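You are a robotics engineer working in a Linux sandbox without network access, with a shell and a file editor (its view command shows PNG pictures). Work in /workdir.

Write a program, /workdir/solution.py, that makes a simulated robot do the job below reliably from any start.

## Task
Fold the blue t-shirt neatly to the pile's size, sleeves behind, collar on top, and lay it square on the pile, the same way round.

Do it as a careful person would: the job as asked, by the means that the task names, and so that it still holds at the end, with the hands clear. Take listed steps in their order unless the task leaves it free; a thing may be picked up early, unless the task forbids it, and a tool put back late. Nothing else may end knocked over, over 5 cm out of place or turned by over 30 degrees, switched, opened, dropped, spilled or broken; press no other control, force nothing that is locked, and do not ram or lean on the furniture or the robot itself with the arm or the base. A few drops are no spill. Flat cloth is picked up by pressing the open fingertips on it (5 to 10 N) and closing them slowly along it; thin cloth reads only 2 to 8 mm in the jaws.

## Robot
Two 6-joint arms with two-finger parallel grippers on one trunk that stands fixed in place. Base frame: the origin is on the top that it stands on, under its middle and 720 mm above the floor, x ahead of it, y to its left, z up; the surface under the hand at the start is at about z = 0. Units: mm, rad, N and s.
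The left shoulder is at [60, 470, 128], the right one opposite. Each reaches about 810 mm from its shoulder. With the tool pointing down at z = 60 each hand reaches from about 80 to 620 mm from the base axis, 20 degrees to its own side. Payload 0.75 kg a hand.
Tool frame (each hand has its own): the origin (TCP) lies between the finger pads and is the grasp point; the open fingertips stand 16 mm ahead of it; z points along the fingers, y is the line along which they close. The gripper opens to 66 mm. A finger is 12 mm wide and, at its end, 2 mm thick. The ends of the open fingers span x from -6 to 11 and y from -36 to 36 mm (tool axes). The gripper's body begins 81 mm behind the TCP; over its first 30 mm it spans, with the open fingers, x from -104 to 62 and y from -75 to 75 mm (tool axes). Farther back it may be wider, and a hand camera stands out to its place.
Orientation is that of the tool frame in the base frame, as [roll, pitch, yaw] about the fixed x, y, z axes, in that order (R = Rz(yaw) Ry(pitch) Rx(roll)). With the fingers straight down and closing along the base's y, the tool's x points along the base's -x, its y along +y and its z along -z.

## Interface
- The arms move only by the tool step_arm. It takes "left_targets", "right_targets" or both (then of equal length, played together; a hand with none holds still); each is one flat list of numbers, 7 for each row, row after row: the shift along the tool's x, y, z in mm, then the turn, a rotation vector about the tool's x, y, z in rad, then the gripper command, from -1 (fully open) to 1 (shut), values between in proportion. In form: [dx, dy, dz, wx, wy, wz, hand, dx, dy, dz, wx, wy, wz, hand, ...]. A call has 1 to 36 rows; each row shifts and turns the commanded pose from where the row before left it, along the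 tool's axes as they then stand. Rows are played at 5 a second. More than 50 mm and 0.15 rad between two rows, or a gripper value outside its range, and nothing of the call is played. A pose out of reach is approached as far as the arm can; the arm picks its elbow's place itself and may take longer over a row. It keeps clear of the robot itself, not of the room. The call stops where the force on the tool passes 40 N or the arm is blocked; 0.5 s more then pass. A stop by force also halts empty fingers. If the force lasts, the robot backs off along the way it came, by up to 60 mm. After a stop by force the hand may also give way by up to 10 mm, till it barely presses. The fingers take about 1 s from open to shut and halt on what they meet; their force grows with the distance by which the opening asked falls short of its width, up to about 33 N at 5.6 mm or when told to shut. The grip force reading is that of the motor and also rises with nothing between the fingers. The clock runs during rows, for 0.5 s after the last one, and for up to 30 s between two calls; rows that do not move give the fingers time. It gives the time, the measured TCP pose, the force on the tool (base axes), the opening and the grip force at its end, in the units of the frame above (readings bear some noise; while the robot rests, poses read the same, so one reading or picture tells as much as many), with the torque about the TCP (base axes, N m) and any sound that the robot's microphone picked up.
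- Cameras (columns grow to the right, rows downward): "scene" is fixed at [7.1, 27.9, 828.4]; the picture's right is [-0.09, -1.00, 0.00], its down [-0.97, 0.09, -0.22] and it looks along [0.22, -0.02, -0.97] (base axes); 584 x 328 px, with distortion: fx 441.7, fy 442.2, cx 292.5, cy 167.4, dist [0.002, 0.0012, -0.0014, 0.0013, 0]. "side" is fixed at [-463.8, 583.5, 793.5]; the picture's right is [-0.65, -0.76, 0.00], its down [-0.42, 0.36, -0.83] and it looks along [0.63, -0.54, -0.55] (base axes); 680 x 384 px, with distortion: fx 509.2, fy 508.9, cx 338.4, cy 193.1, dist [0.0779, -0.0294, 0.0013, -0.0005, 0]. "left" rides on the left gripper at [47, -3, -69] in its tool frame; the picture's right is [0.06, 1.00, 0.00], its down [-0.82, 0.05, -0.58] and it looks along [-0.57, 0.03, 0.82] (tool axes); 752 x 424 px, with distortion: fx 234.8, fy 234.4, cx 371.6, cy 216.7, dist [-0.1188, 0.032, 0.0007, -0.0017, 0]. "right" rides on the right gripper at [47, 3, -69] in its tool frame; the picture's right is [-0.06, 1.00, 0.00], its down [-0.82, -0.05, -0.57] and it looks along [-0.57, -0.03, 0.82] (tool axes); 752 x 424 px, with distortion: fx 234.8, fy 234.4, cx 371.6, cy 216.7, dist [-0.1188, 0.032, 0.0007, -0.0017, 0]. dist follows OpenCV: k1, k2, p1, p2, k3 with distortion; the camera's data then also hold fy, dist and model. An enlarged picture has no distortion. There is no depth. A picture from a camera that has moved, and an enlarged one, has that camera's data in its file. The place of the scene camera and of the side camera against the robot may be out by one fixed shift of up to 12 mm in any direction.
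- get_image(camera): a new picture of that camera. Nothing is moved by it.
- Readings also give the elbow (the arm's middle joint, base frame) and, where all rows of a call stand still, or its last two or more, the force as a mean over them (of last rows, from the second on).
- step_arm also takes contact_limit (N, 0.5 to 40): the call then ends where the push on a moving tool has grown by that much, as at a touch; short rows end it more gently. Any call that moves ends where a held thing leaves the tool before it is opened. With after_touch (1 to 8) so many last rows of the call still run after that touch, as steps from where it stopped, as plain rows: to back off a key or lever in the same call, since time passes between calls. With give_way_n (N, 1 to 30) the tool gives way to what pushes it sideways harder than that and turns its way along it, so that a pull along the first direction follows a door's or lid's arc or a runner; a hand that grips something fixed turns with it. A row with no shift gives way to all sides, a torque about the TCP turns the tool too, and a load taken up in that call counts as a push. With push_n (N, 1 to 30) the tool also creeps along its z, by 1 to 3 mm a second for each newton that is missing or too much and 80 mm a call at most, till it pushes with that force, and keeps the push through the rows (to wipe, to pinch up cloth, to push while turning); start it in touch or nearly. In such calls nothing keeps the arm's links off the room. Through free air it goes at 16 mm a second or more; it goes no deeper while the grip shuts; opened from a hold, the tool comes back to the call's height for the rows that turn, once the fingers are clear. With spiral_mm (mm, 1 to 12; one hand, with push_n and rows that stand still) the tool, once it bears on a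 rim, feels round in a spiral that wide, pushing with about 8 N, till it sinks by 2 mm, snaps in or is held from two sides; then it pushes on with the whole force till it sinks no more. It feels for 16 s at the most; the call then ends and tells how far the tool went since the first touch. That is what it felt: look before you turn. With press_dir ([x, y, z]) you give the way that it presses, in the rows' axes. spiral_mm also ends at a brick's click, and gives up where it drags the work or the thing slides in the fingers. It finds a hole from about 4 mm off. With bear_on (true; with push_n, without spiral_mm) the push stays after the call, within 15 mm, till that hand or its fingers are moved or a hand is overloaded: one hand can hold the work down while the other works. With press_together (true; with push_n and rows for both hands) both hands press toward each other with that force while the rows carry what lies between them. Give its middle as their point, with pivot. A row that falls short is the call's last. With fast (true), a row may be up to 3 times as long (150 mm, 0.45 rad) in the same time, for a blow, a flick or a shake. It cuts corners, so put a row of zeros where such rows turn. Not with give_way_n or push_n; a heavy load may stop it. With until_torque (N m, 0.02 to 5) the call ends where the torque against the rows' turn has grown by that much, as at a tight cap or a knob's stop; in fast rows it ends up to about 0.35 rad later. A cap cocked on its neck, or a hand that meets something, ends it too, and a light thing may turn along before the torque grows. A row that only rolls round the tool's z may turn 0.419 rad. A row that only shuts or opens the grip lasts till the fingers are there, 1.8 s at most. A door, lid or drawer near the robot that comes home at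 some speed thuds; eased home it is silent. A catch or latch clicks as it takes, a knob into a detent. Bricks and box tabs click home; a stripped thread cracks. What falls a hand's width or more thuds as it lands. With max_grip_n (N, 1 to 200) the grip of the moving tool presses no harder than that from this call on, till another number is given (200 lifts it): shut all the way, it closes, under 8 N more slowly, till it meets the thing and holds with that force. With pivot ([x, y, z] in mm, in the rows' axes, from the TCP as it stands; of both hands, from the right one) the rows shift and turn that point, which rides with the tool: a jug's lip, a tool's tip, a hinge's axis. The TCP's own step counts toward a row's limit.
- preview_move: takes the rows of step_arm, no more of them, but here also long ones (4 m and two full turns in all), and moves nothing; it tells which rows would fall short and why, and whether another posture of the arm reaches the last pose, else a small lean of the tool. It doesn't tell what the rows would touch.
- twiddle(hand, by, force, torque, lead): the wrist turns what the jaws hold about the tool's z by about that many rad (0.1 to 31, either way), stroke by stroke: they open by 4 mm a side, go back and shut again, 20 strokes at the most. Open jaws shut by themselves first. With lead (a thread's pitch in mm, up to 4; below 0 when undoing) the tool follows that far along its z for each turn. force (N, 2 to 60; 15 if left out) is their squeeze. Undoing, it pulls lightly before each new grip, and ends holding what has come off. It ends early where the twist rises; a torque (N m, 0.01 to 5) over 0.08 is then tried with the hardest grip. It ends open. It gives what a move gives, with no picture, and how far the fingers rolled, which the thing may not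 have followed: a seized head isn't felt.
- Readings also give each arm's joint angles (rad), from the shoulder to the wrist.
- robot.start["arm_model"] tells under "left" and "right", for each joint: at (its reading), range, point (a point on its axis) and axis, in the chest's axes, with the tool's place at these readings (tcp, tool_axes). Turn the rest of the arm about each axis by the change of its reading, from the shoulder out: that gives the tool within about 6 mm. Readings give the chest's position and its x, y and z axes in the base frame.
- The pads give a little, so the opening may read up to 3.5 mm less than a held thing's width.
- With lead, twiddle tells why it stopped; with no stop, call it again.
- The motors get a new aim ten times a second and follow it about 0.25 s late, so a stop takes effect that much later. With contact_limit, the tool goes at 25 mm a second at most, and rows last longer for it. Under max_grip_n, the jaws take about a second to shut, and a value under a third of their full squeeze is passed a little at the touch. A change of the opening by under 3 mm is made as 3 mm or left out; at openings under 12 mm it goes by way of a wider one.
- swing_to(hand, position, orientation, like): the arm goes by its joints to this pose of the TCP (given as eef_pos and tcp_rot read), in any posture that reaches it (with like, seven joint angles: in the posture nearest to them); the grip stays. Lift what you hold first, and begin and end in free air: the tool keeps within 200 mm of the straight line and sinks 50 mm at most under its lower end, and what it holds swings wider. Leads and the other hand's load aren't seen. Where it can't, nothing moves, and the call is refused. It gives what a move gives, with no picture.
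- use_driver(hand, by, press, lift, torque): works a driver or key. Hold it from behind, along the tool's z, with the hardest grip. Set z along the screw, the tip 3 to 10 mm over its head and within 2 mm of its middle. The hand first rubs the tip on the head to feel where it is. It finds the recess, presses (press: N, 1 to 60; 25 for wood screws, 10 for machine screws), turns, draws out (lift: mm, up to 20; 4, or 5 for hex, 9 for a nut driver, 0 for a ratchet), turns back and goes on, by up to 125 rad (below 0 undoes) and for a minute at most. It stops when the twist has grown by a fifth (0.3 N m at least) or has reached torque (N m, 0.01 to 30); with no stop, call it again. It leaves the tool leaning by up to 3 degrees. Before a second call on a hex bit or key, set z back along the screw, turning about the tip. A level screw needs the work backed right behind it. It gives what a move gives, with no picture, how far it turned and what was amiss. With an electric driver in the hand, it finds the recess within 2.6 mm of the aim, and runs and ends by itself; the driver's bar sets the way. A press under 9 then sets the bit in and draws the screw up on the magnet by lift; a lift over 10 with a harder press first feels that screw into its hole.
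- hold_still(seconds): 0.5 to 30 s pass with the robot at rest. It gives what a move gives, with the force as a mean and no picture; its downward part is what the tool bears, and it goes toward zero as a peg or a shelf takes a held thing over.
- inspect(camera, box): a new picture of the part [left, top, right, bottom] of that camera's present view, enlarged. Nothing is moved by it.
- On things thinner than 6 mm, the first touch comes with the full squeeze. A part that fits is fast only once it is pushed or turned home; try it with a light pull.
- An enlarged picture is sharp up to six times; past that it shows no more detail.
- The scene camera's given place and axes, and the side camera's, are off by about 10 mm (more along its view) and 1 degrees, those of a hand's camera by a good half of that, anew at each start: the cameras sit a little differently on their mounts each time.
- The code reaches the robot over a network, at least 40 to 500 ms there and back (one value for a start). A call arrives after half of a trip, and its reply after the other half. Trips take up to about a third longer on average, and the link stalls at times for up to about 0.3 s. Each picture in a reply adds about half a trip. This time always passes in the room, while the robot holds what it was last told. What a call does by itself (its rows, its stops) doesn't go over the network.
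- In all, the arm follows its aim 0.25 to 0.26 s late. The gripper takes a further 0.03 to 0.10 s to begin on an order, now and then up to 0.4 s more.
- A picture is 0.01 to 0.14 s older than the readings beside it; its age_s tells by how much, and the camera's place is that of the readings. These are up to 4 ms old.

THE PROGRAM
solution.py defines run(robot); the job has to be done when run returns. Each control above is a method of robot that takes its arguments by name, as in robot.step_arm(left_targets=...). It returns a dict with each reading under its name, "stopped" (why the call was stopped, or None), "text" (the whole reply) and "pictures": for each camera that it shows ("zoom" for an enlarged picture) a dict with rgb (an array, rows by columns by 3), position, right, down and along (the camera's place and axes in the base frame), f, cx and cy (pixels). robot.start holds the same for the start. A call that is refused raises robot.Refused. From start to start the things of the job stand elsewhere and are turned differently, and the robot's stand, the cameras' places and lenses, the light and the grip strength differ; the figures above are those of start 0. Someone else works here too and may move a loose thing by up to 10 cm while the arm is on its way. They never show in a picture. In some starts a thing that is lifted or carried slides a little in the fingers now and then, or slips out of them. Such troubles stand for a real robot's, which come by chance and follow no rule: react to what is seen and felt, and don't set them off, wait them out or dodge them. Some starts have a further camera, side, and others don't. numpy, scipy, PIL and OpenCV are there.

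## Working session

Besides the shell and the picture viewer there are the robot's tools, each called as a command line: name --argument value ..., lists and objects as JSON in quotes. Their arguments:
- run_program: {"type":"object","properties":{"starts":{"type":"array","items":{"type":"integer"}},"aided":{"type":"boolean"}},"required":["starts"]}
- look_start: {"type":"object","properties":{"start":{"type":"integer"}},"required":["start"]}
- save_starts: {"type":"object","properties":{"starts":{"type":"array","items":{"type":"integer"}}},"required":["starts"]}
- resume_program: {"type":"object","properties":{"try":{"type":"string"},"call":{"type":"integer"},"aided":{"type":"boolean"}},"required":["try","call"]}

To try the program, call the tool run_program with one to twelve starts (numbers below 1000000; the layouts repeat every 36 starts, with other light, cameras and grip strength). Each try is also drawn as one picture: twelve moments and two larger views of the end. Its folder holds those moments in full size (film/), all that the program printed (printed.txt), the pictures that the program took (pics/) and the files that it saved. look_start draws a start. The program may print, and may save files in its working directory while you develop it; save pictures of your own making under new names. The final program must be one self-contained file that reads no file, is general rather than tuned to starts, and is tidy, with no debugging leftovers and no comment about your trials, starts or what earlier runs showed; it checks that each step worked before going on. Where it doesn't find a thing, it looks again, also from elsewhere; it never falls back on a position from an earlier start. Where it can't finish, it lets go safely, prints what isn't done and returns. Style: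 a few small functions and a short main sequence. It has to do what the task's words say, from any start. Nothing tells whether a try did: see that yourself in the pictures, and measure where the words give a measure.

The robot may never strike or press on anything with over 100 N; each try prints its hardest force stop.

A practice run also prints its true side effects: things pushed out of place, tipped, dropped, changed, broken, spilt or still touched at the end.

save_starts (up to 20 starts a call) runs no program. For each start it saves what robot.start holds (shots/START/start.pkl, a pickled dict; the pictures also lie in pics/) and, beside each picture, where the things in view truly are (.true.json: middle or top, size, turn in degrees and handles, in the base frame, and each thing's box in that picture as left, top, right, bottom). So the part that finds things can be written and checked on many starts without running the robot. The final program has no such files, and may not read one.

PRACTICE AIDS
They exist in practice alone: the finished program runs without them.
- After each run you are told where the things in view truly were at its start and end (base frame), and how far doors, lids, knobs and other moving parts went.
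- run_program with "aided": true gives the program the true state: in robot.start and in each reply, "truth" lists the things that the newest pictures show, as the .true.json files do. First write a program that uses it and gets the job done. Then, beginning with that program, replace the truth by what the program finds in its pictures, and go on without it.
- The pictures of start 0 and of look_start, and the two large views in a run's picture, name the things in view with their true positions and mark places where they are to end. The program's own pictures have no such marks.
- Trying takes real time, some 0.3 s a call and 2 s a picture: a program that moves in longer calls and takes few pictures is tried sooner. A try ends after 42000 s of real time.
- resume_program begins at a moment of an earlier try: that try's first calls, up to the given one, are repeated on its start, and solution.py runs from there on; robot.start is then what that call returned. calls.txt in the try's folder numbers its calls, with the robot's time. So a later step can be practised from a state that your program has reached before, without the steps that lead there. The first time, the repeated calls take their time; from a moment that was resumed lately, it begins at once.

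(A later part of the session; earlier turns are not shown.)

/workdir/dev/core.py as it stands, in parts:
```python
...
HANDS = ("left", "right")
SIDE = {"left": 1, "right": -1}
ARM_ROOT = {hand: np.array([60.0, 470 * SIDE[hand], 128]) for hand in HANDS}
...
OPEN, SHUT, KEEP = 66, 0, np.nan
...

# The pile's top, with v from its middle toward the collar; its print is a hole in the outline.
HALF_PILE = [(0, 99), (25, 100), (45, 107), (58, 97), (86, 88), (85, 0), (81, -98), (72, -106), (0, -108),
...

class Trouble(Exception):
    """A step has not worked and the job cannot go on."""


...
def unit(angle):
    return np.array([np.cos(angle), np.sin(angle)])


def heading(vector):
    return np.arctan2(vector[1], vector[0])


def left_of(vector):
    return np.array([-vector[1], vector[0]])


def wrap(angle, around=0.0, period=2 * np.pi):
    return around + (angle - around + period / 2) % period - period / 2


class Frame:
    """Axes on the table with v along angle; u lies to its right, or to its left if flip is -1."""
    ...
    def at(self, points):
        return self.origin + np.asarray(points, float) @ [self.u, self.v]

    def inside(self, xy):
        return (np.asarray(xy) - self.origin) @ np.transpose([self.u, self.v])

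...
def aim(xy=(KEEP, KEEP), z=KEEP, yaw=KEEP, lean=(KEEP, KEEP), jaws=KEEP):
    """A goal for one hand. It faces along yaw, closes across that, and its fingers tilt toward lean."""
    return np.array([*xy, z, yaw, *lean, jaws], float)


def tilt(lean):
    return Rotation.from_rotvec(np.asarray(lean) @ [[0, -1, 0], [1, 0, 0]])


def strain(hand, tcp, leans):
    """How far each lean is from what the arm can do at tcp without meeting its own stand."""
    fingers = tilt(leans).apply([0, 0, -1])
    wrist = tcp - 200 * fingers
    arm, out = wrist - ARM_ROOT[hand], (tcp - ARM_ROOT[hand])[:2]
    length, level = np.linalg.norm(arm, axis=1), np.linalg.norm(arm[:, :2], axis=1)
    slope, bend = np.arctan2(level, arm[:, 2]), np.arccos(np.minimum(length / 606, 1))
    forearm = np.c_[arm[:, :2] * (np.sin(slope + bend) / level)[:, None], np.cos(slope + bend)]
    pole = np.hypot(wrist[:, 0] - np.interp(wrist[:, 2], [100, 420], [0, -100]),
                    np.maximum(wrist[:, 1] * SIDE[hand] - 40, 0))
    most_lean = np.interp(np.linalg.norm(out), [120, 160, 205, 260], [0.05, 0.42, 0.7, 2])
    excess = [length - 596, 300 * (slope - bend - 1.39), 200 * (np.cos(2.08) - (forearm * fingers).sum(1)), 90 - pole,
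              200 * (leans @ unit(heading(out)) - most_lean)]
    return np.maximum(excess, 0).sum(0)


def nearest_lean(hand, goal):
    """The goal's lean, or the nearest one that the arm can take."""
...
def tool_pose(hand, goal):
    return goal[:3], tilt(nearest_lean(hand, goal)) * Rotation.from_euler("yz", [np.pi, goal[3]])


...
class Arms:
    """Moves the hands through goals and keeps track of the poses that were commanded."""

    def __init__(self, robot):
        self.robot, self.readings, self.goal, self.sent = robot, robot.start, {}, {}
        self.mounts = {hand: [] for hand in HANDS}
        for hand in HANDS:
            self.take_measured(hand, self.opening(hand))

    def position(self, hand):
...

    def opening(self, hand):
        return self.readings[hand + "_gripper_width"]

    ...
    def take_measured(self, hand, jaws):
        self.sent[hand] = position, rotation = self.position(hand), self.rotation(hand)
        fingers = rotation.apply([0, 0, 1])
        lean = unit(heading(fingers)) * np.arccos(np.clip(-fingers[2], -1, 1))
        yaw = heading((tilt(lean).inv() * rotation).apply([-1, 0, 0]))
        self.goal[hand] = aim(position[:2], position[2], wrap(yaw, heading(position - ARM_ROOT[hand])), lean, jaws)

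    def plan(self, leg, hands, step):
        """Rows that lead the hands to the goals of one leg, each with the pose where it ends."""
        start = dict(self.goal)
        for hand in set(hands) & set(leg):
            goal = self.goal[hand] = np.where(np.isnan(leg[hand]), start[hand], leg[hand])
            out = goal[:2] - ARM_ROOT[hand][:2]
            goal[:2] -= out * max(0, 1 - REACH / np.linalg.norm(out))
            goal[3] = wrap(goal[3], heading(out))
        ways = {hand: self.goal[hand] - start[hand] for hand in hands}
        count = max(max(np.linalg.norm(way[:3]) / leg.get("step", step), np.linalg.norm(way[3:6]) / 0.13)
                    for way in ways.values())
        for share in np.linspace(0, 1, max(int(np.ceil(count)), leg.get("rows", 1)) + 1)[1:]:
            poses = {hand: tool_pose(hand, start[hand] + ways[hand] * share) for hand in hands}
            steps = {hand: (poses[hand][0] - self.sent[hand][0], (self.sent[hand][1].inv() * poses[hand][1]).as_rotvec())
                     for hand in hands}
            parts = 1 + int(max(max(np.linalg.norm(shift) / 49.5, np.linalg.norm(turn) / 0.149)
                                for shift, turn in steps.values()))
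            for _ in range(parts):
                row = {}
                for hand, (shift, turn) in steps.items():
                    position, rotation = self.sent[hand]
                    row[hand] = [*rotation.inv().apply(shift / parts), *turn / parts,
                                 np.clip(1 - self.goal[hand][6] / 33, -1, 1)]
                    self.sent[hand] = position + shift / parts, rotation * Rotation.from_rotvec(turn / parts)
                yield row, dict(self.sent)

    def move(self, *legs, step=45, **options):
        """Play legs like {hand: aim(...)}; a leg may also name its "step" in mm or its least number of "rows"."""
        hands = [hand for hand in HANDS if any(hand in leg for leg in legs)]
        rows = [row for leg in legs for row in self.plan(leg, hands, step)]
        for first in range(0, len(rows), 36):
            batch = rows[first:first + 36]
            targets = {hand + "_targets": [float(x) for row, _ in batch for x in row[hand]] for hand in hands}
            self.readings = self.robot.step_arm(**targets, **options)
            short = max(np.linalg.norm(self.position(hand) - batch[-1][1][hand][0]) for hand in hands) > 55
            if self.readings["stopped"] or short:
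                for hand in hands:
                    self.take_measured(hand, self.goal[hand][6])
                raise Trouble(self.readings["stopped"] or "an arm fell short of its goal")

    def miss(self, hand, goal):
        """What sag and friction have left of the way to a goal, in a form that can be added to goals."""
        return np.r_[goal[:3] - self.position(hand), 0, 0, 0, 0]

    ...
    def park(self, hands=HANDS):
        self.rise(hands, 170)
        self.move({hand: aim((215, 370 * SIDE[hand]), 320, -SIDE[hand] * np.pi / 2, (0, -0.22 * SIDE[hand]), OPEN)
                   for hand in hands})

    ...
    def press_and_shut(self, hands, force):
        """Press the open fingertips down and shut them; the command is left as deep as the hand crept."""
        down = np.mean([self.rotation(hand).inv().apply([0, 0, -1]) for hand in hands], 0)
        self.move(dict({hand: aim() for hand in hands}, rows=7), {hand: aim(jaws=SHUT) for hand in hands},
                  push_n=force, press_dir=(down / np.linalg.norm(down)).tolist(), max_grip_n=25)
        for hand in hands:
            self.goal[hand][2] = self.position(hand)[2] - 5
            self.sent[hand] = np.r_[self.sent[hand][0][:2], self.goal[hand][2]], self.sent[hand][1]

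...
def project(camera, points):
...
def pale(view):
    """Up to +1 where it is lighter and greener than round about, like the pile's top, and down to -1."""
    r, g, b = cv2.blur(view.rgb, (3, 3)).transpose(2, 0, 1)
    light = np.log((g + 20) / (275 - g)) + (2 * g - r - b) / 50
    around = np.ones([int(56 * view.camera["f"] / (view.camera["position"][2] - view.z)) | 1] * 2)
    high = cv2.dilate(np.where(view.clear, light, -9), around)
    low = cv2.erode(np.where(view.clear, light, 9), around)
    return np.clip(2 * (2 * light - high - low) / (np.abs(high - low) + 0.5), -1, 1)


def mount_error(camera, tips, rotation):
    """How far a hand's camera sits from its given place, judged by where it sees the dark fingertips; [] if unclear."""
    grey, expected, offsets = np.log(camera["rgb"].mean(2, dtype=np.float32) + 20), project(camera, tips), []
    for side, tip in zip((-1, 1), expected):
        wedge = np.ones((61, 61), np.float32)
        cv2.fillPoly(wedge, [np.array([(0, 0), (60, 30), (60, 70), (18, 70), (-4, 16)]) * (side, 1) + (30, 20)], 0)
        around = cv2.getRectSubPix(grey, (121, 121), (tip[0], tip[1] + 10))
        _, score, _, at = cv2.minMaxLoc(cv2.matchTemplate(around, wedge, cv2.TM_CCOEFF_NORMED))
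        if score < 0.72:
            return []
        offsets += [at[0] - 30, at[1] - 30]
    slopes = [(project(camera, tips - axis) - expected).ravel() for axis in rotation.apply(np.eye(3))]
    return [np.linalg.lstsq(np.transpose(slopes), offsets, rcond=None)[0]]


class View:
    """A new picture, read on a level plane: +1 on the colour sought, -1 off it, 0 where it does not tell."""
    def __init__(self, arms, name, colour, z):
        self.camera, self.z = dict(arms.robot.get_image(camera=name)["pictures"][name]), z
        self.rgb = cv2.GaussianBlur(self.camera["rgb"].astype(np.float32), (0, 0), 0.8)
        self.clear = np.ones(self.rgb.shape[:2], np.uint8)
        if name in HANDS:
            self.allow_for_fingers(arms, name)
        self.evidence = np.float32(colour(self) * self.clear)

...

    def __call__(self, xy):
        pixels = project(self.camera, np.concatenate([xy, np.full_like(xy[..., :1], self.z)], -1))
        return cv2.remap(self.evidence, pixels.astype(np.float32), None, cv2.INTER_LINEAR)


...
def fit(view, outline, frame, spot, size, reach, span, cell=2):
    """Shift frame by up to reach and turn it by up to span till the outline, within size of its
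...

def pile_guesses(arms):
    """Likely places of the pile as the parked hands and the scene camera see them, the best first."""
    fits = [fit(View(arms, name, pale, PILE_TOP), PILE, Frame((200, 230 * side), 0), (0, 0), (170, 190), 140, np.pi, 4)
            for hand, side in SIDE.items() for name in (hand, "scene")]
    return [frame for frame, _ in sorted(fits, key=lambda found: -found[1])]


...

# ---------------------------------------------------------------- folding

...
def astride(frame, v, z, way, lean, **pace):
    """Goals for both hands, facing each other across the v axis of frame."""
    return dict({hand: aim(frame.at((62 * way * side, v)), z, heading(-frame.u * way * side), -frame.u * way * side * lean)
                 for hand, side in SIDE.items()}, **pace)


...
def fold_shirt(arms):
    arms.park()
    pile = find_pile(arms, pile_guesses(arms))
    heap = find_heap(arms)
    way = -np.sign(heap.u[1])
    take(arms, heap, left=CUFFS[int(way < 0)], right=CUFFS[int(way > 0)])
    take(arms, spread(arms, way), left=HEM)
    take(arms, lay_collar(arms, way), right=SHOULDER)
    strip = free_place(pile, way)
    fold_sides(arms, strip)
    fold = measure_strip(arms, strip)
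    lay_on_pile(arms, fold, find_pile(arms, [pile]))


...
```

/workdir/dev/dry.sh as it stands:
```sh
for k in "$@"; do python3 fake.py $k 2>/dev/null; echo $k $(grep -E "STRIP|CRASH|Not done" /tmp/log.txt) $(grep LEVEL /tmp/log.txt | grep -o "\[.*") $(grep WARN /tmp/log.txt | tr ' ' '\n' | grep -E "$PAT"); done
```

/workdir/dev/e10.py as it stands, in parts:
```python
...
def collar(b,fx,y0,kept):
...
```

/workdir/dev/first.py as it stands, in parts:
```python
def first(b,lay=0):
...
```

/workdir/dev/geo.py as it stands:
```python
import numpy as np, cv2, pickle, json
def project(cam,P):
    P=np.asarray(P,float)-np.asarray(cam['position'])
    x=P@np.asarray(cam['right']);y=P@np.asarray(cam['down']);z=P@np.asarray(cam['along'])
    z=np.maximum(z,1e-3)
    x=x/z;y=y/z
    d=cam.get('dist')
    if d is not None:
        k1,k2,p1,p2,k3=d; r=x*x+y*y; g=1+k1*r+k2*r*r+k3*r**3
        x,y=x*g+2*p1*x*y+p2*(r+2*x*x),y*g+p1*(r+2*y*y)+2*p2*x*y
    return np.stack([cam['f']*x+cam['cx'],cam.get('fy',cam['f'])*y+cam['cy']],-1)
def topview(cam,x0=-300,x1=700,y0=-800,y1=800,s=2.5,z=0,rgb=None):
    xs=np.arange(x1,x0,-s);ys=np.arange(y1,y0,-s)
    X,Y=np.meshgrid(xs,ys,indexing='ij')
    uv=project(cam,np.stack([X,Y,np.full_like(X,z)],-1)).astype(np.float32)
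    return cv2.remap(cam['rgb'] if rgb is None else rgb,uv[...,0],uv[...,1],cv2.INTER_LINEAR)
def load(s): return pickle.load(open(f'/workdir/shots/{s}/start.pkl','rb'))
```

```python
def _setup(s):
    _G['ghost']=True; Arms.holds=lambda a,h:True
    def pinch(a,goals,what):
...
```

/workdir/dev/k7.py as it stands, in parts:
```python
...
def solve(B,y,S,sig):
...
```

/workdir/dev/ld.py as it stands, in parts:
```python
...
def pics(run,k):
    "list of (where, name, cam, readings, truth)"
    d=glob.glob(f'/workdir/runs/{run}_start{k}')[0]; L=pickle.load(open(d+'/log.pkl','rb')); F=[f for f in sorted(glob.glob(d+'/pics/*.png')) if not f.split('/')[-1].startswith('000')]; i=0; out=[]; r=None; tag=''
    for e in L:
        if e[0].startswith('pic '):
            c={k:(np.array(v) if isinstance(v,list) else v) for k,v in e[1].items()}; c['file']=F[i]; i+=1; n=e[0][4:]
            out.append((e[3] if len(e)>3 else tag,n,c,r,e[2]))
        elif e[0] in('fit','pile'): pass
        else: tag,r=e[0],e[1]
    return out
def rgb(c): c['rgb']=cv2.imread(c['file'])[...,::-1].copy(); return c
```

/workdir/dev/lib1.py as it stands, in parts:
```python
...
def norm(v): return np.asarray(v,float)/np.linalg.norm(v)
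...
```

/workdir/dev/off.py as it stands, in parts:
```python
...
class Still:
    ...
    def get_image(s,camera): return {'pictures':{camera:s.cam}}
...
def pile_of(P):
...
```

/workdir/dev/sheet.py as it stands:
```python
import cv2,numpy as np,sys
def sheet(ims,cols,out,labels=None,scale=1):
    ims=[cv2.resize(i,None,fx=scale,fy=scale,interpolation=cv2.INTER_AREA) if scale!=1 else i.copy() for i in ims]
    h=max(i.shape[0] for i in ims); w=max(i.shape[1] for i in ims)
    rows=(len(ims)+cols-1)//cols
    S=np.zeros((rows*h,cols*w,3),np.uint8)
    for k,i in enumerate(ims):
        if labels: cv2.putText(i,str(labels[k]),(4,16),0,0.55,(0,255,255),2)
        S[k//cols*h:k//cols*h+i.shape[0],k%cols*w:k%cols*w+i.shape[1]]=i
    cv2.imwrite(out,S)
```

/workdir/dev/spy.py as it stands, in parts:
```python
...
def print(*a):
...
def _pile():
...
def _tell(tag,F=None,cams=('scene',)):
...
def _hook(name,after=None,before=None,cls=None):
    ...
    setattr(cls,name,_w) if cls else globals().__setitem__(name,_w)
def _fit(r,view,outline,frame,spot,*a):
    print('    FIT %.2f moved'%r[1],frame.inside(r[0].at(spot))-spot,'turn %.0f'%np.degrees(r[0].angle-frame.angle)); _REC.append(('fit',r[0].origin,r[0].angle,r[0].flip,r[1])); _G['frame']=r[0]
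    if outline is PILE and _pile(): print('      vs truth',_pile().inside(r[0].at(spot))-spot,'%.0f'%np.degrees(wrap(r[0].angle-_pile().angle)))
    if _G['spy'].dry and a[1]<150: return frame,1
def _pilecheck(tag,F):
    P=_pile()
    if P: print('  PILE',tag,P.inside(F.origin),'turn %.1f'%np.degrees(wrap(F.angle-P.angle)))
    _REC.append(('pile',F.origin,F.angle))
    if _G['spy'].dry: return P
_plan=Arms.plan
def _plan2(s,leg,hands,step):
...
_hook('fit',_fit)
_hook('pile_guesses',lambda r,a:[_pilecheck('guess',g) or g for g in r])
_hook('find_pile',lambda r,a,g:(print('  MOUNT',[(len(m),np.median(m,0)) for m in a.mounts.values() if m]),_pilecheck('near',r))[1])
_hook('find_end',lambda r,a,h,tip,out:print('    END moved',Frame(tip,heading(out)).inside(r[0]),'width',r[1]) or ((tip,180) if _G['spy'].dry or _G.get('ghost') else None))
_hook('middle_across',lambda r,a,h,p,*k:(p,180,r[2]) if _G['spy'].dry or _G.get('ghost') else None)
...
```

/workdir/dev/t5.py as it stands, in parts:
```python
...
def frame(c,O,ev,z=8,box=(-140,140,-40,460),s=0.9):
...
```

```bash
cd /workdir/dev; cp core.py core_v1.py; cat > pt.py <<'EOF'
"patch helpers"
class F:
    def __init__(s,p): s.p=p; s.t=open(p).read()
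    def rep(s,a,b):
        assert s.t.count(a)==1,(s.t.count(a),a); s.t=s.t.replace(a,b)
    def between(s,a,b,new):
        assert s.t.count(a)==1,(s.t.count(a),a); i=s.t.index(a); j=s.t.index(b,i+1); s.t=s.t[:i]+new+s.t[j:]
    def save(s): open(s.p,'w').write(s.t)
EOF
cat > /tmp/p.py <<'EOF'
from pt import F
f=F('core.py')
f.between("# The pile's top, with v","class Trouble",'''# The rim of the pile's top (u, v from its middle toward the collar, z); its print is a hole in the outline.
HALF_RIM = [(0, 95, 30), (19, 96, 31), (37, 100, 32), (52, 104, 31), (64, 94, 33), (79, 89, 33), (90, 82, 33),
            (89, 44, 37), (87, 0, 39), (85, -55, 38), (83, -92, 36), (77, -104, 33), (54, -108, 33), (0, -112, 32)]
RIM = np.array(HALF_RIM + [(-u, v, z) for u, v, z in HALF_RIM[-2::-1]], float)
HALF_PILE = [corner[:2] for corner in HALF_RIM] + [(0, -69), (21, -60), (30, -39), (21, -18), (0, -9)]
PILE = HALF_PILE + [(-u, v) for u, v in HALF_PILE[::-1]]
RIM_LEVEL, PILE_TOP = 35, 42

# Views of the pile for the hand beside it and for the other: distance, slant outward and sideways, turn of the hand.
NEAR_VIEWS = [(340, 0, 0, 0), (200, 0, 0.2, -1.8), (200, -0.15, 0, 0), (200, 0, -0.25, 1.8), (340, 0, -0.2, 1.8)]
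FAR_VIEWS = [(340, 0.65, -0.3, -1.8), (340, 0.9, 0, 0), (200, 0.9, -0.3, 0), (200, 0.65, 0, 1.5), (340, 0.6, 0, 1.8)]
USUAL_OFFSETS = np.radians([0.9, 0.25, 0.3, 2.3, 2.3, 2.5, 0.5, 0.5])


''')
f.between("def strain(","    pole = ",'''def orientation(lean, yaw):
    return tilt(lean) * Rotation.from_euler("yz", [np.pi, yaw])


def posture(hand, wrists):
    """For each place of the wrist: the upper arm's angle from upright and the forearm's direction."""
    arm = wrists - ARM_ROOT[hand]
    length, level = np.linalg.norm(arm, axis=1), np.linalg.norm(arm[:, :2], axis=1)
    slope, bend = np.arctan2(level, arm[:, 2]), np.arccos(np.minimum(length / 606, 1))
    return slope - bend, np.c_[arm[:, :2] * (np.sin(slope + bend) / level)[:, None], np.cos(slope + bend)]


def joints(hand, position, rotation):
    """Points and axes of the arm's six joints at a tool pose, and of two tilts of the tool itself."""
    root, (tool_x, tool_y, fingers) = ARM_ROOT[hand], rotation.apply(np.eye(3))
    wrist, tips = position - 200 * fingers, position + 16 * fingers
    forearm = posture(hand, wrist[None])[1][0]
    across = (*left_of(unit(heading(wrist - root))), 0)
    axes = np.array([(0, 0, 1), across, across, forearm, np.cross(forearm, fingers), fingers, tool_x, tool_y])
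    points = np.array([root, root, wrist - 300 * forearm, wrist, wrist, wrist, tips, tips])
    return points, axes / np.linalg.norm(axes, axis=1)[:, None]


def displaced(hand, pose, offsets):
    """The tool pose that results when the joints are turned by small offsets."""
    (position, rotation), (points, axes) = pose, joints(hand, *pose)
    turns = axes * offsets[:, None]
    return position + np.cross(turns, position - points).sum(0), Rotation.from_rotvec(turns.sum(0)) * rotation


def strain(hand, tcp, leans):
    """How far each lean is from what the arm can do at tcp without meeting its own stand."""
    fingers = tilt(leans).apply([0, 0, -1])
    wrist, out = tcp - 200 * fingers, (tcp - ARM_ROOT[hand])[:2]
    upper_arm, forearm = posture(hand, wrist)
''')
f.rep('''    excess = [length - 596, 300 * (slope - bend - 1.39), 200 * (np.cos(2.08) - (forearm * fingers).sum(1)), 90 - pole,
              200 * (leans @ unit(heading(out)) - most_lean)]''','''    excess = [np.linalg.norm(wrist - ARM_ROOT[hand], axis=1) - 596, 300 * (upper_arm - 1.39), 90 - pole,
              200 * (np.cos(2.08) - (forearm * fingers).sum(1)), 200 * (leans @ unit(heading(out)) - most_lean)]''')
f.rep('''tilt(nearest_lean(hand, goal)) * Rotation.from_euler("yz", [np.pi, goal[3]])''','orientation(nearest_lean(hand, goal), goal[3])')
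f.between('    """Moves the hands through goals','    def opening','''    """Moves the hands through goals. The readings and the commands sent differ from the truth by the joints' offsets."""

    def __init__(self, robot):
        self.robot, self.readings, self.goal, self.sent = robot, robot.start, {}, {}
        self.offsets, self.mounts = {hand: np.zeros(8) for hand in HANDS}, {hand: [] for hand in HANDS}
        for hand in HANDS:
            self.take_measured(hand, self.opening(hand))

    def read_pose(self, hand):
        return np.array(self.readings[hand + "_eef_pos"]), Rotation.from_euler("xyz", self.readings[hand + "_tcp_rot"])

    def pose(self, hand):
        return displaced(hand, self.read_pose(hand), self.offsets[hand])

''')
f.rep("self.sent[hand] = position, rotation = self.position(hand), self.rotation(hand)","self.sent[hand], (position, rotation) = self.read_pose(hand), self.pose(hand)")
f.rep("poses = {hand: tool_pose(hand, start[hand] + ways[hand] * share) for hand in hands}",'''poses = {hand: displaced(hand, tool_pose(hand, start[hand] + ways[hand] * share), -self.offsets[hand])
                     for hand in hands}''')
f.rep("np.linalg.norm(self.position(hand) - batch","np.linalg.norm(self.read_pose(hand)[0] - batch")
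f.rep("goal[:3] - self.position(hand), 0","goal[:3] - self.pose(hand)[0], 0")
f.rep("self.rotation(hand).inv().apply([0, 0, -1])","self.pose(hand)[1].inv().apply([0, 0, -1])")
f.rep('''            self.goal[hand][2] = self.position(hand)[2] - 5
            self.sent[hand] = np.r_[self.sent[hand][0][:2], self.goal[hand][2]], self.sent[hand][1]''','''            self.goal[hand][2] = self.pose(hand)[0][2] - 5
            self.sent[hand] = np.r_[self.sent[hand][0][:2], self.read_pose(hand)[0][2] - 5], self.sent[hand][1]''')
f.between('        self.camera, self.z = dict(','    def __call__','''        self.name, self.z = name, z
        self.camera = self.picture = arms.robot.get_image(camera=name)["pictures"][name]
        self.rgb = cv2.GaussianBlur(self.picture["rgb"].astype(np.float32), (0, 0), 0.8)
        self.clear = np.ones(self.rgb.shape[:2], np.uint8)
        if name in HANDS:
            self.read_pose = arms.read_pose(name)
            arms.mounts[name] += mount_error(self.picture, self.read_pose, arms.opening(name))
            self.place_camera(arms)
            finger = np.array([(-16, -16), (10, -12), (330, 30), (450, 30), (450, 330), (60, 330), (-18, 25)])
            for side, tip in zip((-1, 1), project(self.camera, fingertips(arms.pose(name), arms.opening(name)))):
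                cv2.fillPoly(self.clear, [np.int32(tip + finger * (side, 1))], 0)
        self.evidence = np.float32(colour(self) * self.clear)

    def place_camera(self, arms):
        """Allow for what is known by now of the joints' offsets and of the camera's mount."""
        position, rotation = displaced(self.name, self.read_pose, arms.offsets[self.name])
        turn, mount = rotation * self.read_pose[1].inv(), np.median(arms.mounts[self.name] or [(0, 0, 0)], 0)
        self.camera = dict(self.picture, **{axis: turn.apply(self.picture[axis]) for axis in ("right", "down", "along")})
        self.camera["position"] = position + turn.apply(self.picture["position"] - self.read_pose[0]) + rotation.apply(mount)

''')
f.rep('''def mount_error(camera, tips, rotation):
    """How far a hand's camera sits from its given place, judged by where it sees the dark fingertips; [] if unclear."""
''','''def fingertips(pose, opening):
    return pose[0] + pose[1].apply([(6, side * opening / 2, 16) for side in (-1, 1)])


def mount_error(camera, pose, opening):
    """How far a hand's camera sits from its given place, judged by where it sees the dark fingertips; [] if unclear."""
    tips = fingertips(pose, opening)
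''')
f.rep("for axis in rotation.apply(np.eye(3))]\n    return [np","for axis in pose[1].apply(np.eye(3))]\n    return [np")
f.between("def pile_guesses","# ---------------------------------------------------------------- folding",'''def fit_pile(view, frame, reach, span):
    return fit(view, PILE, frame, (0, 0), (170, 190), reach, span, 4)


def look_at_pile(arms, hand, pile, distance, outward, sideways, turn):
    out = unit(heading(pile.origin - ARM_ROOT[hand][:2]))
    yaw = heading(out) + turn * SIDE[hand]
    lean = outward * out + sideways * SIDE[hand] * left_of(out) - 0.19 * unit(yaw)
    tcp = (*pile.origin, RIM_LEVEL) - orientation(lean, yaw).apply((47 - 0.19 * distance, 0, 0.98 * distance - 69))
    arms.move({hand: aim(tcp[:2], tcp[2], yaw, lean, OPEN)})
    return View(arms, hand, pale, RIM_LEVEL)


def near_and_far(pile):
    return HANDS if pile.origin[1] > 0 else HANDS[::-1]


def rim_equations(view, seen, pile):
    """What each clear bit of the rim tells: its factors for the arm's offsets and the pile's x, y and turn, and its gap."""
    bits = [(a + (b - a) * share, left_of(unit(heading(b - a)))) for a, b in zip(RIM, RIM[1:])
            for share in np.linspace(0, 1, 2 * int(np.linalg.norm(b - a) / 12) + 1)[1::2]]
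    (rim, outward), steps = map(np.array, zip(*bits)), np.arange(-12, 12.1, 0.5)
    sums = np.cumsum(view(seen.at(rim[:, None, :2] + outward[:, None] * (steps[:, None] - 0.25))), 1)
    found = np.c_[seen.at(rim[:, :2] + outward * steps[sums.argmax(1), None]), [view.z] * len(rim)]
    rim, outward, rays = np.c_[pile.at(rim[:, :2]), rim[:, 2]], outward @ [pile.u, pile.v], found - view.camera["position"]
    normals = np.c_[outward, -(rays[:, :2] * outward).sum(1) / rays[:, 2]]
    shifts = [np.cross(axis, found - point) for point, axis in zip(*joints(view.name, *view.read_pose))]
    shifts += [(-1, 0, 0), (0, -1, 0), np.cross(rim - (*pile.origin, 0), (0, 0, 1)), rim - found]
    clear = (sums.max(1) - np.maximum(sums[:, -1], 0) > 6) & (normals[:, 2] > 0)
    return np.transpose([(normals * shift).sum(1) for shift in shifts])[clear]


def adjust(arms, pile, fits):
    """Alter the joints' offsets and the pile's place so that the fits of all views agree, outliers apart."""
    rows = []
    for view, seen in fits:
        own = rim_equations(view, seen, pile)
        rows.append(np.c_[own[:, :8] * (view.name == "left"), own[:, :8] * (view.name == "right"), own[:, 8:]])
    factors, gaps = np.vstack(rows)[:, :-1], np.vstack(rows)[:, -1]
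    stiffness = np.diag((4 / np.r_[USUAL_OFFSETS, USUAL_OFFSETS, 100, 100, 1]) ** 2)
    pull, weights = stiffness @ np.r_[arms.offsets["left"], arms.offsets["right"], 0, 0, 0], 1
    for _ in range(10):
        change = np.linalg.solve(factors.T * weights @ factors + stiffness, factors.T * weights @ gaps - pull)
        weights = 1 / (1 + ((gaps - factors @ change) / 2.5) ** 2)
    arms.offsets = {"left": arms.offsets["left"] + change[:8], "right": arms.offsets["right"] + change[8:16]}
    return Frame(pile.origin + change[16:18], pile.angle + change[18])


def reconcile(arms, views, pile):
    """The pile's place by all views, which also settle which end is the collar."""
    pile = max(pile, Frame(pile.origin, pile.angle + np.pi), key=lambda end: sum(fit_pile(v, end, 90, 0.25)[1] for v in views))
    for doubt in ((90, 0.25), (30, 0.1), (8, 0)):
        fits = [(view, *fit_pile(view, pile, *doubt)) for view in views]
        pile = adjust(arms, pile, [(view, seen) for view, seen, score in fits if score > 0.2])
        for view in views:
            view.place_camera(arms)
    return pile


def survey(arms, pile):
    """Look at the pile from many postures of both arms; this gives its place and the offsets of their joints."""
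    views = []
    for hand, plan in zip(near_and_far(pile), (NEAR_VIEWS, FAR_VIEWS)):
        views += [look_at_pile(arms, hand, pile, *how) for how in plan]
        arms.park([hand])
    return reconcile(arms, views, pile)


def pile_guesses(arms):
    """Likely places of the pile as the parked hands and the scene camera see them, the best first."""
    fits = [fit_pile(View(arms, name, pale, RIM_LEVEL), Frame((200, 230 * side), 0), 140, np.pi)
            for hand, side in SIDE.items() for name in (hand, "scene")]
    return [frame for frame, _ in sorted(fits, key=lambda found: -found[1])]


def find_pile(arms):
    for guess in pile_guesses(arms):
        hand = near_and_far(guess)[0]
        pile, score = fit_pile(look_at_pile(arms, hand, guess, *NEAR_VIEWS[0]), guess, 120, np.pi)
        if score > 0.33:
            return survey(arms, pile)
        arms.park([hand])
    raise Trouble("the pile was not found")


def check_pile(arms, pile):
    """The pile's place, found anew if it has been moved."""
    hand = near_and_far(pile)[0]
    seen, score = fit_pile(look_at_pile(arms, hand, pile, *NEAR_VIEWS[0]), pile, 120, 0.5)
    arms.park([hand])
    stayed = score > 0.25 and np.abs(pile.inside(seen.at(RIM[:, :2])) - RIM[:, :2]).max() < 13
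    return pile if stayed else find_pile(arms)


''')
f.rep("find_pile(arms, pile_guesses(arms))","find_pile(arms)")
f.rep("find_pile(arms, [pile])","check_pile(arms, pile)")
f.save()
EOF
python3 /tmp/p.py 2>&1 || PYTHONPATH=. python3 /tmp/p.py; grep -n "position(\|rotation(" core.py; cat k1.py
```

```text
Traceback (most recent call last):
  File "/tmp/p.py", line 1, in <module>
    from pt import F
ModuleNotFoundError: No module named 'pt'
from off import *
D={}
for k in map(int,sys.argv[1:]):
    P=pics('019',k); F=pile_of(P); mounts={h:[] for h in HANDS}
    for p in P:
        S=still(p); S.mounts=mounts; View(S,p[1],pale,42)
    for p in P:
        S=still(p); S.mounts={h:[np.median(m,0)]*9 for h,m in mounts.items()}; V=View(S,p[1],pale,38)
        f,s=fit(V,PILE,F,(0,0),(170,190),90,.2,3); f=f.pinned((0,0),f.origin); 
        best=max((fit(V,PILE,f.pinned((0,0),f.origin,t),(0,0),(170,190),6,0,1) for t in np.arange(-.05,.051,.01)),key=lambda r:r[1])
        D.setdefault((k,p[1]),[]).append(dict(q=np.array(p[3][p[1]+'_joint angles']),C=V.camera['position'],tcp=S.tool[0],R=S.tool[1],o=best[0].origin,a=best[0].angle,s=best[1],Fo=F.origin,Fa=F.angle,mount=S.mounts[p[1]][0],file=p[2]['file'],force=p[3][p[1]+'_force'],moment=p[3][p[1]+'_moment']))
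pickle.dump(D,open(f'/tmp/k1_{sys.argv[1]}.pkl','wb'))
```

```bash
cd /workdir/dev; cp /tmp/ref.pkl ref.pkl; python3 - <<'EOF'
from pt import F
f=F('off.py')
f.between("class Still","def things",'''class Still(Arms):
    "serves saved pictures: s.view(p,colour,z)"
    def __init__(s): s.robot=s; s.offsets={h:np.zeros(8) for h in HANDS}; s.mounts={h:[] for h in HANDS}
    def get_image(s,camera): return {'pictures':{camera:s.cam}}
    def view(s,p,colour,z): s.cam=rgb(p[2]); s.readings=p[3]; return View(s,p[1],colour,z)
''')
f.between("def still","def pile_of","")
f.save()
EOF
cat > m1.py <<'EOF'
from off import *
ref=pickle.load(open('ref.pkl','rb'))[0]; rng=np.random.default_rng(0)
def errs(F,G,ref,offs):
    "hand positions when aiming at G, in the true pile frame F, minus the wanted"
    way=-np.sign(F.v[0]); out=[]
    for h in near_and_far(F):
        for v,z in((135,254),(-108,69)):
            p=displaced(h,displaced(h,tool_pose(h,astride(G,v,z,way,.75)[h]),-offs[h]),np.radians(ref[h]))[0]
            out.append(np.linalg.norm(p-astride(F,v,z,way,.75)[h][:3]))
    return np.array(out)
if __name__=='__main__':
  for k in map(int,sys.argv[1:]):
    P=pics('019',k); F=pile_of(P)
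    for t in range(2):
        S=Still(); V=[S.view(Q[i],pale,RIM_LEVEL) for h in near_and_far(F) for Q in[[p for p in P if p[1]==h][1:]] for i in rng.choice(len(Q),5,replace=False)]
        t0=time.time(); G=reconcile(S,V,Frame(F.origin+rng.normal(0,20,2),F.angle+rng.normal(0,.06)+np.pi*t))
        print(k,'pile',F.inside(G.origin),'%.1f'%np.degrees(wrap(G.angle-F.angle)),'err',errs(F,G,{h:ref[k,h] for h in HANDS},S.offsets),'scores',np.array([fit_pile(v,G,8,0)[1]*10 for v in V]),'%.1fs'%(time.time()-t0))
EOF
python3 m1.py 1 7 13 17 20 26 29 32
```

```text
1 pile [-0.5 -3.9] -1.9 err [6.1 8.2 5.4 5.1] scores [6.5 7.  5.4 5.  5.9 6.7 6.6 6.  5.8 5.6] 0.6s
1 pile [-1.6 -7.7] -0.9 err [8.3 9.4 1.4 1.8] scores [6.  6.5 5.9 6.3 7.1 6.5 5.7 6.1 6.2 6.5] 0.6s
7 pile [0.8 6.7] 0.1 err [10.4  6.4  3.8  3.8] scores [5.8 5.6 5.8 5.6 4.7 6.4 4.9 6.6 4.8 3.8] 0.6s
7 pile [ 3.8 -0.3] 1.0 err [7.7 2.2 9.7 9.6] scores [5.6 6.8 4.7 6.6 6.9 5.2 4.4 4.9 4.3 3.3] 0.6s
13 pile [-2.   0.7] -0.1 err [2.8 3.5 2.  2.2] scores [6.5 6.4 6.2 6.4 6.2 6.6 6.6 6.7 6.3 6.3] 0.5s
13 pile [-2.8 -2.2] -1.0 err [3.6 4.5 1.3 3.6] scores [6.9 6.8 6.6 5.6 6.6 6.9 6.9 6.5 6.7 6.7] 0.6s
17 pile [-0.4  5.1] -0.4 err [5.2 5.5 0.8 4. ] scores [6.6 6.6 7.2 6.1 6.9 7.  6.3 6.7 7.1 6.2] 0.5s
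17 pile [0.9 3.2] -0.1 err [5.2 3.2 1.5 2.2] scores [6.1 6.7 6.3 7.  6.8 6.2 6.9 7.1 6.8 7.1] 0.5s
20 pile [ -4.5 -11.7] 0.8 err [ 8.4 11.1  5.7  5.5] scores [7.  6.1 7.2 6.1 6.4 6.9 6.3 6.5 6.3 6.8] 0.5s
20 pile [ -4.  -12.6] 1.0 err [ 8.2 11.5  5.7  6.9] scores [6.5 5.8 6.5 6.5 6.6 6.1 6.8 6.5 6.6 6.6] 0.5s
26 pile [-2.5 -4.6] -0.1 err [3.  6.2 2.7 1.1] scores [5.1 6.3 5.6 6.3 6.6 6.2 3.8 5.7 5.6 3.7] 0.5s
26 pile [-2.4 -1.6] -0.4 err [1.8 5.1 1.9 2.3] scores [5.2 6.  6.4 6.6 6.4 6.  6.3 5.6 4.7 5.7] 0.5s
29 pile [ 0.6 -9.5] 1.0 err [6.5 5.9 6.5 9.4] scores [6.4 5.8 5.9 5.8 6.7 6.7 5.8 6.6 5.9 6.5] 0.6s
29 pile [ 1.3 -9.7] 2.2 err [ 5.4  4.6  9.2 12.3] scores [6.3 5.6 5.1 6.9 5.9 6.9 6.2 6.5 5.6 5.9] 0.5s
32 pile [-0.7  4.6] -1.6 err [2.4 2.8 3.  5.7] scores [6.1 6.1 6.  6.5 6.3 3.6 4.4 4.5 3.4 4.9] 0.6s
32 pile [-0.6  6.6] -1.7 err [3.2 2.9 5.2 5.5] scores [6.4 5.6 5.4 6.5 6.2 5.3 3.6 4.6 3.5 4.8] 0.5s
```

```bash
cd /workdir/dev; cat > m2.py <<'EOF'
from off import *
import os
def mk(kind):
    def col(view):
        c=cv2.blur(view.rgb,(3,3)); r,g,b=c.transpose(2,0,1); L=lambda x,t=275:np.log((x+20)/(t-x))
        light={0:lambda:L(g)+(2*g-r-b)/50,1:lambda:L(c).mean(2),2:lambda:L(c).mean(2)+(2*g-r-b)/50,3:lambda:L(c,262).mean(2)+(2*g-r-b)/80,4:lambda:L(c.min(2),265)+(2*g-r-b)/50,5:lambda:L(c,262).mean(2)+(g-np.maximum(r,b))/40,6:lambda:(L(g,262)+L(b,262))/2+(g-r)/40}[kind]()
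        around = np.ones([int(56 * view.camera["f"] / (view.camera["position"][2] - view.z)) | 1] * 2)
        high = cv2.dilate(np.where(view.clear, light, -9), around); low = cv2.erode(np.where(view.clear, light, 9), around)
        return np.clip(2 * (2 * light - high - low) / (np.abs(high - low) + 0.5), -1, 1)
    return col
for d in sorted(glob.glob('/workdir/runs/018_*')+glob.glob('/workdir/runs/016_*')):
    run,k=d.split('/')[-1].split('_start'); P=pics(run,k); F=pile_of(P); Q=[p for p in P if p[1] in HANDS and 'find_pile' in p[0] and p[3][p[1]+'_eef_pos'][2]>230][:1]
    for p in Q:
        o=''
        for kind in range(7):
            V=Still().view(p,mk(kind),35); a=fit_pile(V,F,60,.2)[1]; b=fit_pile(V,Frame(F.origin,F.angle+np.pi),60,.2)[1]; o+=' %d/%d'%(a*100,b*100)
        print(run,k.rjust(2),o)
EOF
python3 m2.py
```

```text
016 12  36/36 36/35 36/36 36/35 34/35 34/34 35/34
016 13  47/45 42/39 44/42 47/45 45/43 48/46 49/47
016 18  48/41 40/39 49/42 49/44 49/44 50/45 52/46
016 20  59/51 35/37 57/50 52/48 57/50 54/49 56/50
016 23  28/31 28/31 27/31 28/32 29/32 30/33 30/33
016 24  23/23 27/25 24/23 26/25 25/24 26/25 25/24
016 28  67/58 44/45 65/58 58/53 64/57 59/54 61/54
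016 32  35/30 26/26 34/29 33/29 33/29 32/30 33/31
016 33  32/32 20/20 31/32 28/27 31/31 28/28 29/29
016 34  42/41 43/43 40/40 46/47 46/46 49/49 49/49
016  5  49/43 36/36 48/43 43/41 46/43 43/42 44/43
016  7  12/12 10/11 12/12 11/11 13/13 12/11 13/12
018  1  67/56 44/41 66/56 64/54 67/57 66/57 68/58
018 12  20/24 49/45 32/33 51/47 59/53 54/50 58/53
018 13  66/56 44/42 65/56 57/51 64/55 56/50 58/51
018 17  65/56 44/43 64/56 58/51 63/55 58/51 59/52
018 20  58/48 41/39 57/49 54/47 57/49 55/47 56/48
018 23  61/56 50/50 61/58 59/56 58/56 57/55 57/55
018 26  62/52 49/47 63/54 61/56 63/55 60/56 61/57
018 29  61/49 53/48 65/53 64/56 65/54 63/56 65/56
018 32  66/59 45/47 65/58 57/56 64/58 59/56 62/58
018 33  59/51 31/35 58/51 48/45 57/51 50/47 52/47
018  4  62/54 37/39 60/53 54/50 60/53 56/51 58/52
018  7  61/55 51/51 63/57 60/56 64/58 61/57 62/58
```

```bash
cd /workdir/dev; python3 - <<'EOF'
from pt import F
f=F('core.py')
f.between("    r, g, b = cv2.blur(view.rgb","    around = ",'''    rgb = cv2.blur(view.rgb, (3, 3))
    light = np.log((rgb.min(2) + 20) / (265 - rgb.min(2))) + rgb @ np.float32([-1, 2, -1]) / 50
''')
f.save()
f=F('spy.py')
f.between("def _fit(","def _pilecheck",'''def _fit(r,view,outline,frame,spot,*a):
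    if _G.get('quiet'): _G['quiet'].append(r[1]); return (frame,1) if _G['spy'].dry else None
    print('    FIT %.2f moved'%r[1],frame.inside(r[0].at(spot))-spot,'turn %.0f'%np.degrees(r[0].angle-frame.angle)); _REC.append(('fit',r[0].origin,r[0].angle,r[0].flip,r[1])); _G['frame']=r[0]
    if outline is PILE and _pile(): print('      vs truth',_pile().inside(r[0].at(spot))-spot,'%.0f'%np.degrees(wrap(r[0].angle-_pile().angle)))
    if _G['spy'].dry and a[1]<150: return frame,1
def _reconciled(r,arms,views,pile):
    q=np.array(_G.pop('quiet')[1:]).reshape(5,-1); print('  VOTE %.3f %.3f'%(q[0].mean(),q[1].mean()),'scores',(q[-1]*100).astype(int)); print('  MOUNT',[(len(m),np.median(m,0)) for m in arms.mounts.values() if m])
    if _G['spy'].dry: arms.offsets={h:np.zeros(8) for h in HANDS}
    print('  OFFSETS',*[np.degrees(o) for o in arms.offsets.values()]); _REC.append(('offsets',dict(arms.offsets))); return _pilecheck('near',r)
''')
f.between("_hook('pile_guesses'","_hook('find_end'",'''_hook('pile_guesses',lambda r,a:[_pilecheck('guess',g) or g for g in r])
_hook('reconcile',_reconciled,lambda *a:_G.__setitem__('quiet',[0]))
''')
f.save()
f=F('ld.py'); f.rep("in('fit','pile')","in('fit','pile','offsets')"); f.save()
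EOF
cat core.py spy.py ghost.py > ../solution.py; PAT='look_at|park' bash dry.sh $(seq 0 35)
```

```text
0 STRIP at [422. -42.1] [0, 0] [0] [0] [0, 0]
1 STRIP at [408.5 -87.1] [0, 0] [0] [0] [0, 0] park.rise/baser:-16 park/baser:-17
2 STRIP at [411.5 -77.1] [0, 0] [0] [0] [0, 0] park.rise/baser:-45 park/baser:-43
3 STRIP at [ 396.5 -127.1] [0, 0] [0] [0] [0, 0] park.rise/baser:-32 park/baser:-41
4 STRIP at [ 265.8 -329.9] [0, 0] [4] [0] [0, 0]
5 STRIP at [ 265.8 -364.9] [0, 0] [4] [0] [-7, 0]
6 STRIP at [405.5 -97.1] [0, 0] [0] [0] [0, 0] park.rise/baser:-29 park/baser:-45
7 STRIP at [407. -92.1] [0, 0] [0] [0] [0, 0] park.rise/baser:-18 park/baser:-17
8 STRIP at [ 404. -102.1] [0, 0] [0] [0] [0, 0] park.rise/baser:-12 park/baser:-13
9 STRIP at [ 265.8 -354.9] [0, 0] [4] [0] [-2, 0]
10 STRIP at [ 265.8 -269.9] [0, 0] [4] [0] [0, 0]
11 STRIP at [ 265.8 -289.9] [0, 0] [4] [0] [0, 0] park.rise/basel:-20 park/basel:-19
12 STRIP at [ 399.5 -117.1] [0, 0] [0] [0] [0, 0] park/baser:-21
13 STRIP at [411.5 -77.1] [0, 0] [0] [0] [0, 0] park/polel:-18
14 STRIP at [ 398. -122.1] [0, 0] [0] [0] [0, 0] park.rise/baser:-35 park/baser:-44 park/polel:-27
15 STRIP at [405.5 -97.1] [0, 0] [0] [0] [0, 0] park.rise/baser:-24 park/baser:-43
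16 STRIP at [405.5 -97.1] [0, 0] [0] [0] [0, 0] park.rise/baser:-29 park/baser:-32
17 STRIP at [ 402.5 -107.1] [0, 0] [0] [0] [0, 0] park.rise/baser:-13 park/baser:-11
18 STRIP at [ 265.8 -359.9] [0, 0] [4] [0] [-3, 0]
19 STRIP at [ 398. -122.1] [0, 0] [0] [0] [0, 0] park/baser:-24
20 STRIP at [ 265.8 -259.9] [0, 0] [4] [0] [0, 0]
21 STRIP at [405.5 -97.1] [0, 0] [0] [0] [0, 0] park.rise/baser:-21 park/baser:-24
22 STRIP at [ 404. -102.1] [0, 0] [0] [0] [0, 0] park.rise/baser:-23 park/baser:-44 park/polel:-23
23 STRIP at [ 396.5 -127.1] [0, 0] [0] [0] [0, 0] find_pile.survey.look_at_pile/polel:-10 park.rise/polel:-31 park/polel:-37 park/baser:-35
24 STRIP at [ 396.5 -127.1] [0, 0] [0] [0] [0, 0] park.rise/baser:-38 park/polel:-32 park/baser:-41
25 STRIP at [ 396.5 -127.1] [0, 0] [0] [0] [0, 0] park.rise/baser:-22 park/baser:-21 park/polel:-12
26 STRIP at [ 265.8 -359.9] [0, 0] [4] [0] [-3, 0]
27 STRIP at [ 265.8 -329.9] [0, 0] [4] [0] [0, 0]
28 STRIP at [ 265.8 -304.9] [0, 0] [4] [0] [0, 0]
29 STRIP at [ 265.8 -284.9] [0, 0] [4] [0] [0, 0]
30 STRIP at [ 265.8 -319.9] [0, 0] [4] [0] [0, 0]
31 STRIP at [ 265.8 -309.9] [0, 0] [4] [0] [0, 0]
32 STRIP at [ 265.8 -369.9] [0, 0] [4] [0] [-8, 0]
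33 STRIP at [ 265.8 -259.9] [0, 0] [4] [0] [0, 0]
34 STRIP at [422. -42.1] [0, 0] [0] [0] [0, 0] park.rise/baser:-13 park/polel:-28 park/baser:-15
35 STRIP at [408.5 -87.1] [0, 0] [0] [0] [0, 0]
```

```bash
cd /workdir/dev; cat > real.py <<'EOF'
def _setup(s):
    def stage(tag,F=lambda r,*a:r): return lambda r,*a:_tell(tag,F(r,*a))
    _hook('spread',stage('spread')); _hook('lay_collar',stage('collar')); _hook('fold_sides',stage('strip',lambda r,a,f:f))
    _hook('measure_strip',lambda r,a,f:_tell('fold',r,()))
def _finish(s):
    a=_G['arms']; P=_pile(); print('FINISH'); _tell('end',P,('scene','side'))
    n,f=near_and_far(P); look_at_pile(a,n,P,300,0,0,0); _tell('end',P,()); a.park([n]); look_at_pile(a,f,P,260,.9,0,0); a.park([f])
EOF
cat core.py spy.py real.py > ../solution.py; PAT='xx' bash dry.sh 0 20; tail -5 /tmp/log.txt | cut -c1-250
```

```text
0 STRIP at [422. -42.1]
20 STRIP at [ 265.8 -259.9]
    r cmd [203. 165. 174.] off [0. 0. 5.] rot [ 0.  0. -0.] tilt 41 cross 0 F [0.9, 0.0, 0.6] w 66.0 gf 0
117 _finish.park wall 0 clock 155.6 
    r cmd [ 215. -370.  320.] off [ 0. -0.  5.] rot [ 0.  0. -0.] tilt 13 cross 0 F [0.9, 0.0, 0.6] w 66.0 gf 0
WARN take.home_in/hands:-22 lay_collar/baser:-11 lay_on_pile/hands:-12 lay_on_pile/basel:-36
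total wall 4
```

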